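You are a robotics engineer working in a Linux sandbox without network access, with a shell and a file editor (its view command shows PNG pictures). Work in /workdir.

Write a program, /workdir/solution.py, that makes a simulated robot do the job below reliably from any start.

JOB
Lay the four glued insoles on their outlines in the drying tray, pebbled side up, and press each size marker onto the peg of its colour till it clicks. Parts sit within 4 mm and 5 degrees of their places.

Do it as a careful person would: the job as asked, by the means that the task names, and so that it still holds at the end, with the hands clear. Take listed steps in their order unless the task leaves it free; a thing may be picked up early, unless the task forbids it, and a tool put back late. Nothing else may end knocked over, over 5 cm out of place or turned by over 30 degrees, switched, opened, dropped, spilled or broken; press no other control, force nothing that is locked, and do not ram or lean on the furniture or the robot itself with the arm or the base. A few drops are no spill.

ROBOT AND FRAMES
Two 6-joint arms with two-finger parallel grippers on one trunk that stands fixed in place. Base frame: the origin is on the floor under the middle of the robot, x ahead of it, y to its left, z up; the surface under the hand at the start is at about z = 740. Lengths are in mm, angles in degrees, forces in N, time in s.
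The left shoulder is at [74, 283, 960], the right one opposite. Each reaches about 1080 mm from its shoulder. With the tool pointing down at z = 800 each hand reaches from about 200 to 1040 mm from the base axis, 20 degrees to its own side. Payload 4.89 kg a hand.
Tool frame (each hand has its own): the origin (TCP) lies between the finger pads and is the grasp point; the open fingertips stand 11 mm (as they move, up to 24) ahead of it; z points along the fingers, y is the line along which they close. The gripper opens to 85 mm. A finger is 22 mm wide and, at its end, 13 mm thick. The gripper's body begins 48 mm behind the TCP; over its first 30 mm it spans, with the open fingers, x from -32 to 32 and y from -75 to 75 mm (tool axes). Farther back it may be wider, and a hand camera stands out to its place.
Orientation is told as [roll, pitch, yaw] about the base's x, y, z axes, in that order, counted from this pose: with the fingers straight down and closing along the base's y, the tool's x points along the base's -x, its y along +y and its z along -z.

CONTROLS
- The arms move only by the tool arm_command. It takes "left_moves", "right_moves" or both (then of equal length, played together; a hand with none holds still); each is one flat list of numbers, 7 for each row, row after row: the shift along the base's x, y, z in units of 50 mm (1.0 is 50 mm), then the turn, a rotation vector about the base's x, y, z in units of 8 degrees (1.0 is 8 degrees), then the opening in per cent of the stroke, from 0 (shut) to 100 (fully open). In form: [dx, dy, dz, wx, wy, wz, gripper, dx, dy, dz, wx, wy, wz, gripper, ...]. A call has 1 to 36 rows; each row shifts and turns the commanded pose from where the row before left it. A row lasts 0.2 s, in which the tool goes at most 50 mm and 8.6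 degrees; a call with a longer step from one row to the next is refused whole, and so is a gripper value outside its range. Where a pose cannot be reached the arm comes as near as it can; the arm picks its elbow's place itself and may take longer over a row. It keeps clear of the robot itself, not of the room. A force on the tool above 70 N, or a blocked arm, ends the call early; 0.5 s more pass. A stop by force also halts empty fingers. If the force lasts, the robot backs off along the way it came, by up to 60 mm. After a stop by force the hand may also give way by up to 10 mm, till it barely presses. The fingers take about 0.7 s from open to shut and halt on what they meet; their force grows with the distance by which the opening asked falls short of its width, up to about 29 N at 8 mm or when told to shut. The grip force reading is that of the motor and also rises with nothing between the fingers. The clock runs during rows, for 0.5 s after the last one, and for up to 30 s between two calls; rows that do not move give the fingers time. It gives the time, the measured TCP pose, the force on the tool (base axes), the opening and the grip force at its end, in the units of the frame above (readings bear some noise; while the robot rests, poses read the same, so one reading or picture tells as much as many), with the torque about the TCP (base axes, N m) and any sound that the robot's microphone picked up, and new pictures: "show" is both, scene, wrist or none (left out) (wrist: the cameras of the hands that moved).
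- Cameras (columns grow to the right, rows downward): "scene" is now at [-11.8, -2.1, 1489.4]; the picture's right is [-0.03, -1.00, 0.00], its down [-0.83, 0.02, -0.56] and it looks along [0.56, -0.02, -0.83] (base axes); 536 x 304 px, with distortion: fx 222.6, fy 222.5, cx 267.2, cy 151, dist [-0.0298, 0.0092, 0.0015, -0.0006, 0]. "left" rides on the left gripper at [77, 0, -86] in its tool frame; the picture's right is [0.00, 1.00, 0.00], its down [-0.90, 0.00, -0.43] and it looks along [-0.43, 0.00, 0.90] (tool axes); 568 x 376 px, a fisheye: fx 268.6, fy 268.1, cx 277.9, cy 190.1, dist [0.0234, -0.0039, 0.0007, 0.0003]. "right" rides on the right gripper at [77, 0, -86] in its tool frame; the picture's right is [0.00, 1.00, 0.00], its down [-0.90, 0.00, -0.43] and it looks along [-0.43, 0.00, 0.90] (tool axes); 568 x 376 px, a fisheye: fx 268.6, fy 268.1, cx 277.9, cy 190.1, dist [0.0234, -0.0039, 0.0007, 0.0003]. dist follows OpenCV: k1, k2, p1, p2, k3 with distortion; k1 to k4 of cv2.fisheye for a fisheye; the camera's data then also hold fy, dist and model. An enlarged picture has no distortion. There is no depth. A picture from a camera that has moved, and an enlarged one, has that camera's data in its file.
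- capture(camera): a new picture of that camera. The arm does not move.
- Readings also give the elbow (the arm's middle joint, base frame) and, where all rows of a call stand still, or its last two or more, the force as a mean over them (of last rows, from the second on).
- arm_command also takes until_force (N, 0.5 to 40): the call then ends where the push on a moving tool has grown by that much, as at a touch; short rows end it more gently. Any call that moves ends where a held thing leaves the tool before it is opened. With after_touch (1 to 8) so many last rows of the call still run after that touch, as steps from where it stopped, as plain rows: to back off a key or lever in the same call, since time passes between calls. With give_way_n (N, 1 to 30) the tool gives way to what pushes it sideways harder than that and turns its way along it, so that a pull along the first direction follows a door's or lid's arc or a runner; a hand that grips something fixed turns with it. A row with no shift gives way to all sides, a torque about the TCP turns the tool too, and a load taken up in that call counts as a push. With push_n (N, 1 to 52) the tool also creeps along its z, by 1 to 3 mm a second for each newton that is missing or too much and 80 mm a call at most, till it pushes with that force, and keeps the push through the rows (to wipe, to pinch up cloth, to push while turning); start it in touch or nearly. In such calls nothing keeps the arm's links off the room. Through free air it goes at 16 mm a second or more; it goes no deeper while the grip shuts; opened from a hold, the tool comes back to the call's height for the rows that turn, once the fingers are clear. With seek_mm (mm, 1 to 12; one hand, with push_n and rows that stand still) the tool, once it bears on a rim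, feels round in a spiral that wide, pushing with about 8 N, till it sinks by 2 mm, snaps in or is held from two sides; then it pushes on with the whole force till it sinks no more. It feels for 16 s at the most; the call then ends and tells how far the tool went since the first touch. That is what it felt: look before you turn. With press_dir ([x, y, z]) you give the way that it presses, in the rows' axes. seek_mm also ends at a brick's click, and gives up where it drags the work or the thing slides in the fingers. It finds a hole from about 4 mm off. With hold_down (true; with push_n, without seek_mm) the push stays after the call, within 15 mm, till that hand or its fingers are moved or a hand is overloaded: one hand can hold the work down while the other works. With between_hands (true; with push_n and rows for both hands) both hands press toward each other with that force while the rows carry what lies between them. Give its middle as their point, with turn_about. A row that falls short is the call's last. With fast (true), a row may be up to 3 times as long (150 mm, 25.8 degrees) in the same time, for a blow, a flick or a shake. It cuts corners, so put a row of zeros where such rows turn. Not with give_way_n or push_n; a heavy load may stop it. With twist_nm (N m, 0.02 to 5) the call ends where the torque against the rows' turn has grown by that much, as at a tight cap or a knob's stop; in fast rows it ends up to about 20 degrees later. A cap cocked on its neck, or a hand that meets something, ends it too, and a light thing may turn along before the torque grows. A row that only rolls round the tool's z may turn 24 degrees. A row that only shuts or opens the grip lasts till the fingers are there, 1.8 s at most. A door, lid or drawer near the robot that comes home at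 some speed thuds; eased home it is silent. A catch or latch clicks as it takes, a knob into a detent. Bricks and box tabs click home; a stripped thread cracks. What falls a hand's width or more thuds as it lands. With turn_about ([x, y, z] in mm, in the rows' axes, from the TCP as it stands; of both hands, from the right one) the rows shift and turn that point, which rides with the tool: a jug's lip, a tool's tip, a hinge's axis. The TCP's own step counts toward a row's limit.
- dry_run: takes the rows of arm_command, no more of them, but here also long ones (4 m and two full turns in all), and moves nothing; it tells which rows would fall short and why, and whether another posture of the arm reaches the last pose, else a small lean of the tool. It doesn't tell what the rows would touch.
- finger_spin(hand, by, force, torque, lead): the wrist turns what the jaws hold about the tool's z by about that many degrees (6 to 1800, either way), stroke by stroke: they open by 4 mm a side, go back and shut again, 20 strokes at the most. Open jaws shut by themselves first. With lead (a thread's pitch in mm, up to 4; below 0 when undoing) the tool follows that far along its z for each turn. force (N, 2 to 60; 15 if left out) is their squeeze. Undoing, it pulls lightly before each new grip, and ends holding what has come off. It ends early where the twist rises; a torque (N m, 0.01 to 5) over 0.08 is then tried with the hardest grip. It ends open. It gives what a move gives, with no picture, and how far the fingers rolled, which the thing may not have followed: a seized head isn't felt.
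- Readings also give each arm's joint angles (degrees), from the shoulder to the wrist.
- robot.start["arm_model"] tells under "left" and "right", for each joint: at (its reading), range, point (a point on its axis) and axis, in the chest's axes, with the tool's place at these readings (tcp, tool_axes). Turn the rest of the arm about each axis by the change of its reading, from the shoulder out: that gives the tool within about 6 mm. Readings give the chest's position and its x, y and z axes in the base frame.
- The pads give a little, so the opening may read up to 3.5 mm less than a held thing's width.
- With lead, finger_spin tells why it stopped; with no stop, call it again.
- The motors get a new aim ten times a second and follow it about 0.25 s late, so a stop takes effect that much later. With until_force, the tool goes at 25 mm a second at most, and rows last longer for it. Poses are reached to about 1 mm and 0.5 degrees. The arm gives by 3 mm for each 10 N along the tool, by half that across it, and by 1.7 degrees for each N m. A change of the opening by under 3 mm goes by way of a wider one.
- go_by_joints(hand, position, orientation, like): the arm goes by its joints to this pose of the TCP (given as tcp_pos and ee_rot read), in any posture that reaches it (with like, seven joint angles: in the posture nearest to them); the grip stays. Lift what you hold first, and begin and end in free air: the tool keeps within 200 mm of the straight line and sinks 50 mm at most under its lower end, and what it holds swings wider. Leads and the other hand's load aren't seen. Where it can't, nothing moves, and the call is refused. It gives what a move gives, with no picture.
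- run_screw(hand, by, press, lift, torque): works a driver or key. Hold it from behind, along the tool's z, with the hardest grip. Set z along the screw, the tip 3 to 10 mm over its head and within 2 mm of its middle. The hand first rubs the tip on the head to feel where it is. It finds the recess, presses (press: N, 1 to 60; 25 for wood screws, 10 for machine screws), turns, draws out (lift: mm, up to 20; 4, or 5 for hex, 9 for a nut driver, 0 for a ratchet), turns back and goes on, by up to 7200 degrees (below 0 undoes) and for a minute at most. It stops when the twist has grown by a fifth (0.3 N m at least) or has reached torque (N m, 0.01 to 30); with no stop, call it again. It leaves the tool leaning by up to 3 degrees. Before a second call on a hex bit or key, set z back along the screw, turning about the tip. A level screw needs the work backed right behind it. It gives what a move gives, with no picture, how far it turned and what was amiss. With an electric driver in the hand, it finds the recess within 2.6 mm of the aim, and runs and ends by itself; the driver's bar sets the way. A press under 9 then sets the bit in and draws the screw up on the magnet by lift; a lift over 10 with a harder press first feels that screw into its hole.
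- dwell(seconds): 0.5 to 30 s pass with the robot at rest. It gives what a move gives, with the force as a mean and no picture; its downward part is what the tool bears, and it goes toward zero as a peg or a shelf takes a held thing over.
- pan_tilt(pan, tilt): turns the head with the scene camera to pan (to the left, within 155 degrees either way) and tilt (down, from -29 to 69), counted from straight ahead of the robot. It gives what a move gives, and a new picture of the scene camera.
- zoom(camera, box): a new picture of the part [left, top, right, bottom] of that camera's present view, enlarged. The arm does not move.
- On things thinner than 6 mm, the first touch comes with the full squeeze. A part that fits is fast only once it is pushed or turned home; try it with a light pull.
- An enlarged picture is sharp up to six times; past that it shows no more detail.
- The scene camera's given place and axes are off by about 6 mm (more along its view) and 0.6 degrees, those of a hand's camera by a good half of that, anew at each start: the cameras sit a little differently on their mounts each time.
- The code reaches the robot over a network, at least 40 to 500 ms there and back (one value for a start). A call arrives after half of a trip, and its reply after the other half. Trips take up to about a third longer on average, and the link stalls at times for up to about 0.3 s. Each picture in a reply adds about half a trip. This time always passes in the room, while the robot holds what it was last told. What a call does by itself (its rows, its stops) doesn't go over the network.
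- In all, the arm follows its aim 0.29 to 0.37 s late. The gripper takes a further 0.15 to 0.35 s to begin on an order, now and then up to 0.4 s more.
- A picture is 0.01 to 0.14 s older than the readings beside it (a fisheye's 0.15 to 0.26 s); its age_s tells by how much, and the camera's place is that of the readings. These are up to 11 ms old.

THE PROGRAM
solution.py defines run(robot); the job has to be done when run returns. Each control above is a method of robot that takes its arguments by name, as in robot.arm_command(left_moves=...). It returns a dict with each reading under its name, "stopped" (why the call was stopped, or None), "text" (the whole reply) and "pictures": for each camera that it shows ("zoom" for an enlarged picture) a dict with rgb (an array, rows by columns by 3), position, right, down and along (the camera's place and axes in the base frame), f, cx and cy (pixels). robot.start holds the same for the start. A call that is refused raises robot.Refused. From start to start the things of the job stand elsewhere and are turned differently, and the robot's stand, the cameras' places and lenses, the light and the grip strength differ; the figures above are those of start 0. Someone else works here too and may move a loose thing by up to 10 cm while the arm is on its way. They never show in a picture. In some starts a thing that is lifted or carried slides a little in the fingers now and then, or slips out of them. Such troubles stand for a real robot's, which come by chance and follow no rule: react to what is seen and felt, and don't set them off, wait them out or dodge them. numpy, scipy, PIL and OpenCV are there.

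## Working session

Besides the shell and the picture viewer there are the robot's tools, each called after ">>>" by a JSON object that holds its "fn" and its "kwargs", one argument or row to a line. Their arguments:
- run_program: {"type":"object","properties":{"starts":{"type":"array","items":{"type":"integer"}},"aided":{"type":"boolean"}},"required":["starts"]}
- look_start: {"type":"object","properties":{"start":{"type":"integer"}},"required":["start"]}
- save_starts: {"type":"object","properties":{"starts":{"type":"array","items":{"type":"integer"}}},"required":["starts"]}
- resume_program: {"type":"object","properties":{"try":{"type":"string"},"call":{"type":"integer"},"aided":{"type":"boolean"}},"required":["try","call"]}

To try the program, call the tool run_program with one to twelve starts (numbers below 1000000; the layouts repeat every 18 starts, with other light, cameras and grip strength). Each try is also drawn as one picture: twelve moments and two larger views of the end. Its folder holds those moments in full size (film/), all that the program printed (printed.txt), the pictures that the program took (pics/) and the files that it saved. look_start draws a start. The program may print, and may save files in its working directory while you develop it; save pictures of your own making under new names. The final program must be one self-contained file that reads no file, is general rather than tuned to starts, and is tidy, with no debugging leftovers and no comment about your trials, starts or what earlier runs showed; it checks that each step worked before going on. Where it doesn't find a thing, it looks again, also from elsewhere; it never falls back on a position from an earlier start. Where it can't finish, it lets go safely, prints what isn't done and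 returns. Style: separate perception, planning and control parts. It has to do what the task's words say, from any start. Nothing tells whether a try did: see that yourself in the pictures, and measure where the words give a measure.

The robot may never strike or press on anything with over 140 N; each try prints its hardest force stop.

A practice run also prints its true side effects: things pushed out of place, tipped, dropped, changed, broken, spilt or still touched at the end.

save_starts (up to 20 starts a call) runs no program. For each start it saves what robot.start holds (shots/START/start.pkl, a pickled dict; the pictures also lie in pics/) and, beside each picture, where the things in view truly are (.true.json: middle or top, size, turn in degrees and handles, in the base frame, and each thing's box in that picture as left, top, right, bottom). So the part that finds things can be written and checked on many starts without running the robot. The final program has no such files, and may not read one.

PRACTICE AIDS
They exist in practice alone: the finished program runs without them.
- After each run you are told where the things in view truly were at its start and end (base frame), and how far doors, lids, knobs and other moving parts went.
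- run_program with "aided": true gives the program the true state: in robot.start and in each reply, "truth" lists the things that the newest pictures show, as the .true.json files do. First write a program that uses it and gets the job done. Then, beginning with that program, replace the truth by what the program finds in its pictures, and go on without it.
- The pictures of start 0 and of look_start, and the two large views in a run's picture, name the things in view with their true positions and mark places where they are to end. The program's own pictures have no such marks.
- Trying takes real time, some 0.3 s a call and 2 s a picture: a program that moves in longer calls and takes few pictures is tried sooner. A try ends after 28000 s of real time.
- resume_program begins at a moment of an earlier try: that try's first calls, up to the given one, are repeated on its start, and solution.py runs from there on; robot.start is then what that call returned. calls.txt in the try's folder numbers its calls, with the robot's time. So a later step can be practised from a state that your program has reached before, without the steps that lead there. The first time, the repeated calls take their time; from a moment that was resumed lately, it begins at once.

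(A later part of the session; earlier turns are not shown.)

```bash
cd /workdir; head -n 175 runs/008_start0/log.txt | cut -c1-210
```

```text
[1|5]   move right (430.1 -630.0 1050.2 | y-47.9 l-0.0,-0.0) err [ 0.6 -0.1  0.1] [-0.1 -0.1 -0.1]
[2|10]   move left (430.1 630.0 1050.2 | y47.9 l0.0,-0.0) err [-0.1 -0.3  1.7] [-0.2 -0.2  0.1]
[3|12] furniture ['(541.0 -181.5 746.0 | -88.5 t0.0)', '(511.0 249.0 748.0 | 90.0 t0.0)'] [ 3.3 -6.5]
[4|12]  find small right insole ('(524.4 92.0 771.7 | -90.3 t0.9)', np.float64(1.0))
[4|12]  find small left insole ('(516.5 293.9 769.7 | -91.2 t2.0)', np.float64(1.0))
[4|12]  find large left insole ('(520.4 192.6 771.6 | -87.8 t0.8)', np.float64(0.97))
[4|12]  find large right insole ('(521.4 399.3 768.6 | -88.1 t1.9)', np.float64(0.92))
[4|12] search 4 {'small right insole': '(524.4 92.0 771.7 | -90.3 t0.9)', 'small left insole': '(516.5 293.9 769.7 | -91.2 t2.0)', 'large left insole': '(520.4 192.6 771.6 | -87.8 t0.8)', 'large right insole': 
[6|24]   move right (594.8 -154.8 896.0 | y13.4 l0.0,-0.0) err [-0.5  1.   0.8] [ 0.2  0.1 -0. ]
[7|24]  tray 7 ('(539.9 -192.2 746.0 | -89.3 t0.0)', 178)
[9|31]   move right (594.8 -192.5 849.4 | y78.4 l20.0,-0.0) err [-0.2 -1.  -0.9] [-0.2 -0.1 -0.1]
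[10|31]  tray 10 ('(533.5 -194.0 746.0 | -89.4 t0.0)', 174)
[12|38]   move right (594.8 -154.8 896.0 | y148.4 l0.0,0.0) err [-0.3  0.1 -0.5] [ 0.4  0.2 -0. ]
[13|38]  tray 13 ('(534.8 -200.5 746.0 | -89.2 t0.0)', 221)
[15|48]   move right (594.8 -124.1 830.6 | y13.4 l-20.0,-0.0) err [-0.9 -0.1 -0.3] [0.1 0.3 0.3]
[16|48]  tray 16 ('(539.5 -191.6 746.0 | -89.1 t0.0)', 146)
[18|52]   move right (593.9 -124.2 840.0 | y13.7 l-19.9,0.2) err [ 1.1 -0.1  1. ] [0. 0. 0.]
[19|58]   move right (594.8 -206.1 887.0 | y-51.6 l20.0,-0.0) err [ 0.1 -0.1  0.6] [ 0.1 -0.  -0.2]
[20|58]  tray 20 ('(543.7 -195.7 746.0 | -89.3 t0.0)', 206)
[22|66]   move right (594.8 -117.2 849.4 | y-121.6 l-20.0,0.0) err [-0.6  0.2 -0.5] [-0.   0.1  0.3]
[23|66]  tray 23 ('(541.1 -202.0 746.0 | -89.1 t0.0)', 182)
[23|66] mount 6 [-4.7 -1.1 -5.9] [-0.7  0.1 -1. ] (538.5 -197.6 746.0 | -89.1 t0.0) 0.24 [ 3.3 -4.2] true[538.0, -197.0, 753.0] y-89.0 t0 z[740.0, 767.0]
[25|75]   move right (509.2 47.1 886.7 | y-0.3 l-0.0,-0.0) err [-0.6  0.2 -0.3] [ 0.1 -0.  -0.4]
[26|75]  board 26 (515.5 235.5 748.0 | 90.0 t0.0)
[26|75]    fit [26] (15, 15, 6, 3, 5, 8) (534.4 79.3 761.3 | -90.8 t0.8) 1.0
[28|80]   move right (520.1 124.5 876.3 | y-0.8 l-0.0,-0.0) err [-0.1 -0.5 -0.5] [-0.1  0.   0.1]
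[29|80]    fit [29] (15, 15, 6, 3, 5, 8) (535.0 80.1 761.1 | -91.0 t0.6) 1.0
[29|80]    fit [26, 29] (15, 15, 6, 3, 5, 8) (534.7 79.7 759.8 | -90.9 t0.5) 1.0
[29|80]    fit [26, 29] (5, 5, 0, 0, 0, 4) (534.7 79.7 760.0 | -91.0 t0.0) 0.99
[29|80]  lying small right insole (534.7 79.7 760.0 | -91.0 t0.0) 0.99 true[535.0, 80.0, 764.0] y-91.0 t0 z[760.0, 769.0]
[29|80]  seated False (-218.5 3.7 7.0 | -1.9 t0.0)
[30|80] PLAN small right insole right (507.5 76.2 777.7 | y-4.5 l-0.0,-0.0) -> (507.5 -143.2 770.7 | y-2.6 l-0.0,-0.0) w51.1 o67.1 True
[31|83]   grip 67.1 67.5 0.0
[32|85]   move right (507.5 76.2 840.0 | y-4.5 l-0.0,-0.0) err [ 1.1 -0.3  0.2] [ 0.   0.2 -0. ]
[33|88]   move right (507.5 76.2 798.0 | y-4.5 l-0.0,-0.0) err [-1.4  0.9  0.1] [-0.1  0.2 -0. ]
[34|88]    fit [34] (5, 5, 0, 0, 0, 4) (535.1 79.5 760.0 | -91.0 t0.0) 1.0
[35|90]   move right (507.9 76.0 798.0 | y-4.5 l-0.0,-0.0) err [1.4 0.9 0.1] [-0.  -0.3 -0. ]
[36|92]   move right (507.9 76.0 798.0 | y-4.5 l-0.0,-0.0) err [ 0.2 -1.2 -0.1] [-0.  -0.3 -0. ]
[37|94]   move right (507.9 76.0 798.0 | y-4.5 l-0.0,-0.0) err [-1.4 -0.2 -0.1] [-0.1  0.2 -0. ]
[38|98]   feel (507.9 76.0 777.7 | y-4.5 l-0.0,-0.0) free at [-0.4 -0.   0.2] F [ 0.6  0.4 -0.3] T [2. 1. 2.]
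[39|100]   grip 0 51.2 28.4
[40|103]   move right (507.9 76.0 817.9 | y-4.4 l0.0,0.2) err [ 0.7 -0.3  0.4] [ 0.  -0.  -0.1]
[41|108]   move right (507.1 -143.1 817.9 | y-2.6 l-0.1,0.2) err [ 1.1  0.  -0.7] [-0.3  0.3  0.2]
[42|108]  tray 42 ('(538.6 -196.4 746.0 | -89.1 t0.0)', 142)
[42|108]    fit [42] (1.5, 3, 0, 0, 0, 2) (535.9 -138.5 799.1 | -88.9 t0.4) 1.08
[42|108]  held (535.9 -138.5 799.1 | -88.9 t0.4) 1.08 expected (535.6 -138.8 799.1 | -88.9 t0.4) true[535.0, -139.0, 804.0] y-89.0 t0 z[798.0, 809.0]
[43|112]   move right (506.8 -142.3 791.9 | y-2.6 l-0.1,0.2) err [-0.   0.3  0.3] [ 0.2 -0.2  0.2]
[44|114]   move right (506.8 -142.3 791.9 | y-2.6 l-0.1,0.2) err [-0.1 -0.8  0.1] [ 0.2 -0.2 -0.3]
[45|116]   move right (506.8 -142.3 791.9 | y-2.6 l-0.1,0.2) err [-0.  -0.8  0. ] [0.2 0.3 0.2]
[46|116]  tray 46 ('(538.7 -197.4 746.0 | -89.1 t0.0)', 128)
[46|116]    fit [46] (1.5, 3, 0, 0, 0, 2) (534.5 -138.7 773.9 | -89.0 t0.4) 1.06
[46|116]  held (534.5 -138.7 773.9 | -89.0 t0.4) 1.06 expected (534.5 -138.3 773.9 | -88.9 t0.4) true[534.0, -139.0, 778.0] y-89.0 t0 z[773.0, 784.0]
[47|119]   move right (506.9 -142.9 791.9 | y-2.5 l-0.1,0.2) err [-0.1  1.1  0.1] [-0.3 -0.2  0.1]
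[48|121]   move right (506.9 -142.9 791.9 | y-2.5 l-0.1,0.2) err [-0.1  0.   0.3] [-0.3 -0.2  0.1]
[49|123]   move right (506.9 -142.9 791.9 | y-2.5 l-0.1,0.2) err [-0.1  0.   0.2] [ 0.2  0.4 -0.4]
[50|126]   feel (506.9 -142.9 769.4 | y-2.5 l-0.1,0.2) stopped at [-0.8  0.2  1.8] F [0.2 0.2 0.9] T [ 2. -3. -2.]
[51|128]   grip 59.1 58.5 0.1
[52|132]   move right (506.2 -142.7 840.0 | y-2.9 l0.1,0.5) err [-0.4 -0.6 -0.2] [0. 0. 0.]
[54|135]   move right (520.4 -183.8 868.0 | y0.9 l0.0,-0.0) err [-0.   0.1  0.8] [0.3 0.  0.1]
[55|135]  tray 55 ('(538.5 -197.3 746.0 | -89.1 t0.0)', 206)
[55|135]    fit [55] (15, 15, 6, 3, 5, 8) (533.5 -138.0 753.1 | -90.0 t2.5) 1.0
[57|140]   move right (518.5 -93.0 868.1 | y0.0 l0.0,-0.0) err [1.1 0.1 0.2] [-0.1  0.1  0.4]
[58|140]    fit [58] (15, 15, 6, 3, 5, 8) (533.5 -138.2 754.0 | -89.7 t1.0) 1.02
[58|140]    fit [55, 58] (15, 15, 6, 3, 5, 8) (533.6 -138.2 754.0 | -89.7 t1.6) 1.0
[58|140]    fit [55, 58] (5, 5, 0, 0, 0, 4) (533.6 -138.2 753.0 | -89.7 t0.0) 0.98
[58|140]  lying small right insole (533.6 -138.2 753.0 | -89.7 t0.0) 0.98 true[534.0, -138.0, 757.0] y-90.0 t0 z[753.0, 762.0]
[58|140]  seated True (-0.4 -0.9 0.0 | -0.6 t0.0)
[60|145]   move right (505.1 235.7 884.7 | y-1.2 l-0.0,-0.0) err [-0.4  0.6 -0.1] [-0.2  0.1 -0. ]
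[61|145]  board 61 (515.5 235.5 748.0 | 90.0 t0.0)
[61|145]    fit [61] (15, 15, 6, 3, 5, 8) (526.7 283.8 760.9 | -92.1 t1.8) 1.01
[63|149]   move right (505.0 315.6 874.8 | y-2.1 l6.8,-4.1) err [-0.6 -1.   0.4] [ 0.2 -0.2 -0.1]
[64|149]    fit [64] (15, 15, 6, 3, 5, 8) (526.7 283.9 761.6 | -92.1 t1.0) 1.03
[64|149]    fit [61, 64] (15, 15, 6, 3, 5, 8) (526.7 283.9 760.8 | -92.1 t0.7) 1.01
[64|149]    fit [61, 64] (5, 5, 0, 0, 0, 4) (526.7 284.0 760.0 | -92.1 t0.0) 1.01
[64|149]  lying small left insole (526.7 284.0 760.0 | -92.1 t0.0) 1.01 true[527.0, 284.0, 764.0] y-92.0 t0 z[760.0, 769.0]
[64|149]  seated False (-332.2 -1.1 7.0 | -3.0 t0.0)
[65|149] PLAN small left insole right (499.7 288.9 777.7 | y1.4 l0.0,-0.0) -> (505.9 -44.6 770.7 | y4.4 l0.0,-0.0) w51.1 o67.1 True
[66|153]   grip 67.1 66.8 0.0
[67|155]   move right (499.7 288.9 840.0 | y1.4 l0.0,-0.0) err [ 0.2  1.4 -0.6] [ 0.  -0.1 -0.2]
[68|158]   move right (499.7 288.9 798.0 | y1.4 l0.0,-0.0) err [ 0.6  0.4 -0.4] [-0.1 -0.   0.3]
[69|158]    fit [69] (5, 5, 0, 0, 0, 4) (526.9 284.3 760.0 | -92.0 t0.0) 1.0
[70|160]   move right (499.9 289.2 798.0 | y1.5 l0.0,-0.0) err [-0.5 -0.1 -0.4] [-0.1 -0.  -0.3]
[71|162]   move right (499.9 289.2 798.0 | y1.5 l0.0,-0.0) err [-0.4 -0.1 -0.3] [-0.1 -0.   0.2]
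[72|165]   feel (499.9 289.2 777.7 | y1.5 l0.0,-0.0) free at [ 0.3 -0.4  0.8] F [-0.2 -0.5 -1. ] T [ 1. -1.  4.]
[73|168]   grip 0 51.1 28.9
[74|171]   move right (500.2 288.8 818.5 | y1.7 l0.2,-0.1) err [ 0.1 -1.1 -0.5] [ 0. -0.  0.]
[75|177]   move right (506.2 -44.7 818.5 | y4.6 l-0.1,-0.0) err [-0.2  0.4 -0.1] [-0.1  0.1 -0. ]
[76|177]  tray 76 ('(538.7 -197.5 746.0 | -89.1 t0.0)', 127)
[76|177]    fit [76] (1.5, 3, 0, 0, 0, 2) (533.1 -47.8 799.9 | -89.0 t0.1) 1.02
[76|177]  held (533.1 -47.8 799.9 | -89.0 t0.1) 1.02 expected (532.9 -47.8 799.9 | -89.1 t0.1) true[533.0, -48.0, 804.0] y-89.0 t1 z[799.0, 809.0]
[77|181]   move right (506.2 -44.8 792.5 | y4.5 l-0.1,-0.0) err [-0.4  0.5 -0.4] [-0.   0.1  0.1]
[78|183]   move right (506.2 -44.8 792.5 | y4.5 l-0.1,-0.0) err [ 0.2  0.1 -0.5] [-0.1  0.1  0.1]
[79|185]   move right (506.2 -44.8 792.5 | y4.5 l-0.1,-0.0) err [0.3 0.  0.3] [ 0.3 -0.2 -0.3]
[80|185]  tray 80 ('(538.8 -197.5 746.0 | -89.1 t0.0)', 101)
[80|185]    fit [80] (1.5, 3, 0, 0, 0, 2) (534.0 -48.4 774.4 | -89.2 t0.4) 1.0
[80|185]  held (534.0 -48.4 774.4 | -89.2 t0.4) 1.0 expected (533.7 -48.4 774.4 | -89.4 t0.4) true[534.0, -48.0, 778.0] y-89.0 t0 z[774.0, 783.0]
[81|188]   move right (506.0 -44.7 792.5 | y4.3 l-0.1,-0.0) err [-0.2 -0.   0.1] [-0.3 -0.2 -0.1]
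[82|190]   move right (506.0 -44.7 792.5 | y4.3 l-0.1,-0.0) err [ 0.  -0.4  1. ] [ 0.3  0.3 -0.1]
[83|192]   move right (506.0 -44.7 792.5 | y4.3 l-0.1,-0.0) err [-0.1  1.   0. ] [-0.2 -0.2  0.4]
[84|195]   feel (506.0 -44.7 770.0 | y4.3 l-0.1,-0.0) stopped at [ 0.3 -0.7  2.1] F [0.3 0.9 0.7] T [2. 4. 0.]
[85|197]   grip 59.1 59.2 0.0
[86|201]   move right (506.3 -45.4 840.0 | y4.7 l-0.3,-0.2) err [-0.6  0.3  0.5] [0. 0. 0.]
[88|204]   move right (519.2 -93.6 868.0 | y0.9 l0.0,-0.0) err [ 1.1  0.6 -0.8] [0.2 0.1 0.3]
[89|204]  tray 89 ('(538.7 -197.4 746.0 | -89.1 t0.0)', 206)
[89|204]    fit [89] (15, 15, 6, 3, 5, 8) (533.6 -48.3 753.2 | -89.0 t1.0) 0.99
[91|209]   move right (517.7 -3.6 868.2 | y1.0 l0.0,-0.0) err [-0.2 -1.5 -0.3] [-0.   0.1 -0.4]
[92|209]    fit [92] (15, 15, 6, 3, 5, 8) (533.6 -48.6 754.1 | -88.7 t2.0) 1.0
[92|209]    fit [89, 92] (15, 15, 6, 3, 5, 8) (533.7 -48.6 754.4 | -88.8 t0.9) 0.97
[92|209]    fit [89, 92] (5, 5, 0, 0, 0, 4) (533.7 -48.5 753.0 | -88.7 t0.0) 0.98
[92|209]  lying small left insole (533.7 -48.5 753.0 | -88.7 t0.0) 0.98 true[533.0, -48.0, 757.0] y-89.0 t0 z[753.0, 762.0]
[92|209]  seated True (0.3 0.3 0.0 | 0.3 t0.0)
[94|213]   move right (511.6 133.5 886.6 | y2.2 l0.0,-0.0) err [-1.3  1.6  0.7] [0.  0.  0.1]
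[95|213]  board 95 (515.5 235.5 748.0 | 90.0 t0.0)
[95|213]    fit [95] (15, 15, 6, 3, 5, 8) (530.7 181.8 761.6 | -88.4 t0.9) 0.99
[97|217]   move right (514.5 226.3 876.6 | y1.6 l0.0,-0.0) err [-0.3  0.6 -0.7] [-0.   0.1  0.2]
[98|217]    fit [98] (15, 15, 6, 3, 5, 8) (530.9 182.1 761.2 | -88.6 t2.2) 1.0
[98|217]    fit [95, 98] (15, 15, 6, 3, 5, 8) (530.7 182.0 760.9 | -88.6 t1.0) 0.99
[98|217]    fit [95, 98] (5, 5, 0, 0, 0, 4) (531.1 182.1 760.0 | -88.5 t0.0) 0.94
[98|217]  lying large left insole (531.1 182.1 760.0 | -88.5 t0.0) 0.94 true[531.0, 182.0, 764.0] y-88.0 t0 z[760.0, 769.0]
[98|217]  seated False (-424.4 -14.6 7.0 | 0.6 t0.0)
[99|217] PLAN large left insole right (499.7 186.0 776.2 | y4.5 l0.0,-0.0) -> (521.1 -237.8 769.2 | y3.9 l0.0,-0.0) w58.6 o74.6 True
[100|221]   grip 74.6 75.3 0.0
[101|223]   move right (499.7 186.0 840.0 | y4.5 l0.0,-0.0) err [ 0.6 -0.5  0.1] [ 0.  -0.4 -0.3]
[102|226]   move right (499.7 186.0 795.6 | y4.5 l0.0,-0.0) err [-1.2 -0.4 -0.1] [-0.   0.2  0.1]
[103|226]    fit [103] (5, 5, 0, 0, 0, 4) (531.1 182.1 760.0 | -88.5 t0.0) 1.0
[104|228]   move right (499.7 186.0 795.6 | y4.5 l0.0,-0.0) err [ 0.9 -0.5  0.3] [-0.   0.2  0.1]
[105|230]   move right (499.7 186.0 795.6 | y4.5 l0.0,-0.0) err [1.1 0.3 0.3] [-0.1 -0.3  0.1]
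[106|232]   move right (499.7 186.0 795.6 | y4.5 l0.0,-0.0) err [-1.  -0.8 -0.3] [-0.   0.2  0.1]
[107|235]   feel (499.7 186.0 776.2 | y4.5 l0.0,-0.0) free at [-0.   0.4  0.7] F [ 0.4  0.  -0.1] T [ 1. -1.  0.]
[108|238]   grip 0 58.8 28.4
[109|241]   move right (500.2 186.4 816.9 | y4.6 l-0.0,0.2) err [-1.  -0.2 -2.1] [ 0. -0.  0.]
[110|248]   move right (521.1 -237.9 816.9 | y4.0 l-0.0,0.2) err [0.3 0.6 1.3] [-0.2 -0.  -0.2]
[111|248]  tray 111 ('(538.5 -197.1 746.0 | -89.1 t0.0)', 128)
[111|248]    fit [111] (1.5, 3, 0, 0, 0, 2) (557.0 -242.0 801.3 | -90.8 t0.2) 0.89
[111|248]    fit [111] (1.5, 8, 4, 8, 1.5, 4) (557.0 -241.2 799.1 | -89.9 t4.9) 1.05
[111|248]  held (557.0 -241.2 799.1 | -89.9 t4.9) 1.05 expected (552.7 -241.7 801.3 | -89.3 t0.2) true[557.0, -242.0, 804.0] y-90.0 t4 z[791.0, 817.0]
[112|252]   move right (515.2 -238.9 790.3 | y4.7 l1.8,-4.3) err [-0.   0.  -0.1] [0.1 0.  0. ]
[113|252]  tray 113 ('(538.6 -197.3 746.0 | -89.1 t0.0)', 108)
[113|252]    fit [113] (1.5, 3, 0, 0, 0, 2) (552.1 -241.9 773.9 | -89.1 t0.1) 1.05
[113|252]  held (552.1 -241.9 773.9 | -89.1 t0.1) 1.05 expected (552.2 -241.7 773.9 | -89.1 t0.1) true[552.0, -242.0, 779.0] y-89.0 t2 z[773.0, 785.0]
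[114|257]   feel (515.4 -239.0 767.8 | y4.7 l1.8,-4.3) stopped at [ 0.4 -0.1  1.6] F [ 0.  -0.2  1.1] T [-2. -8.  4.]
[115|259]   grip 66.6 66.8 0.0
[116|263]   move right (515.9 -239.1 840.0 | y4.7 l1.8,-4.4) err [-0.2  0.5 -0.3] [0. 0. 0.]
[118|266]   move right (538.0 -287.2 868.0 | y0.9 l0.0,-0.0) err [-1.5  0.5  0.6] [ 0.3 -0.2 -0.1]
[119|266]  tray 119 ('(538.4 -197.1 746.0 | -89.1 t0.0)', 185)
[119|266]    fit [119] (15, 15, 6, 3, 5, 8) (553.3 -242.4 754.3 | -89.4 t0.4) 0.98
[121|271]   move right (537.9 -197.6 869.3 | y0.6 l0.0,-0.0) err [ 1.6 -0.6  0.2] [-0.   0.2  0.1]
[122|271]    fit [122] (15, 15, 6, 3, 5, 8) (553.6 -242.4 754.4 | -89.3 t1.6) 1.01
[122|271]    fit [119, 122] (15, 15, 6, 3, 5, 8) (553.6 -242.4 754.5 | -89.3 t0.3) 1.0
[122|271]    fit [119, 122] (5, 5, 0, 0, 0, 4) (553.8 -242.3 753.0 | -89.2 t0.0) 0.96
[122|271]  lying large left insole (553.8 -242.3 753.0 | -89.2 t0.0) 0.96 true[553.0, -242.0, 757.0] y-89.0 t0 z[753.0, 762.0]
[122|271]  seated True (0.5 1.6 0.0 | -0.2 t0.0)
[124|278]   move right (504.2 326.6 882.5 | y1.9 l6.9,-4.1) err [-0.7  0.4  0.2] [-0.2  0.3 -0.1]
[125|278]  board 125 (515.5 234.0 748.0 | 90.0 t0.0)
[125|278]    fit [125] (15, 15, 6, 3, 5, 8) (530.7 389.8 760.3 | -89.1 t1.0) 1.0
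[127|282]   move right (500.2 406.6 870.9 | y0.9 l14.1,-7.5) err [-0.7 -0.6 -0.2] [ 0.  -0.2  0.1]
[128|282]    fit [128] (15, 15, 6, 3, 5, 8) (530.8 389.8 760.9 | -89.0 t0.5) 1.01
[128|282]    fit [125, 128] (15, 15, 6, 3, 5, 8) (530.7 389.8 760.5 | -89.1 t0.6) 1.0
[128|282]    fit [125, 128] (5, 5, 0, 0, 0, 4) (531.1 389.9 760.0 | -89.0 t0.0) 0.99
[128|282]  lying large right insole (531.1 389.9 760.0 | -89.0 t0.0) 0.99 true[531.0, 390.0, 764.0] y-89.0 t0 z[760.0, 769.0]
[128|282]  seated False (-733.1 -10.7 7.0 | 0.1 t0.0)
[129|282] PLAN large right insole right (497.7 384.7 776.1 | y-2.0 l-0.3,-8.0) -> (520.3 -348.2 769.1 | y-2.1 l-0.3,-8.0) w58.6 o74.6 True
[130|285]   grip 74.6 74.9 0.1
[131|288]   move right (497.7 384.7 840.0 | y-2.0 l-0.3,-8.0) err [ 0.3  0.7 -0.9] [ 0.1 -0.  -0.1]
[132|290]   move right (497.7 384.7 795.4 | y-2.0 l-0.3,-8.0) err [ 1.1 -0.8  1.7] [ 0.1 -0.  -0.2]
[133|290]    fit [133] (5, 5, 0, 0, 0, 4) (531.0 389.8 760.0 | -88.9 t0.0) 0.98
[134|293]   move right (497.6 384.6 795.4 | y-1.9 l-0.3,-8.0) err [-0.4  0.1 -0.7] [ 0.1 -0.   0.2]
[135|295]   move right (497.6 384.6 795.4 | y-1.9 l-0.3,-8.0) err [-0.3  0.1 -0.7] [ 0.1 -0.   0.2]
[136|297]   move right (497.6 384.6 795.4 | y-1.9 l-0.3,-8.0) err [0.3 0.  0.5] [-0.4  0.  -0.2]
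[137|300]   feel (497.6 384.6 776.1 | y-1.9 l-0.3,-8.0) free at [-0.1  0.5  0.2] F [-0.1 -0.5  0. ] T [-2. -1. -1.]
[138|302]   grip 0 58.9 28.3
[139|305]   move right (497.5 385.2 816.3 | y-2.1 l-0.7,-8.0) err [ 0.3 -0.2 -0.1] [ 0. -0.  0.]
[141|318]   move right (520.2 -347.9 816.3 | y-2.3 l-0.8,-8.0) err [-0.6  0.4 -0.1] [ 0.1 -0.   0.2]
[142|318]  tray 142 None
[142|318] PRINT large right insole: the tray is not where it was
```

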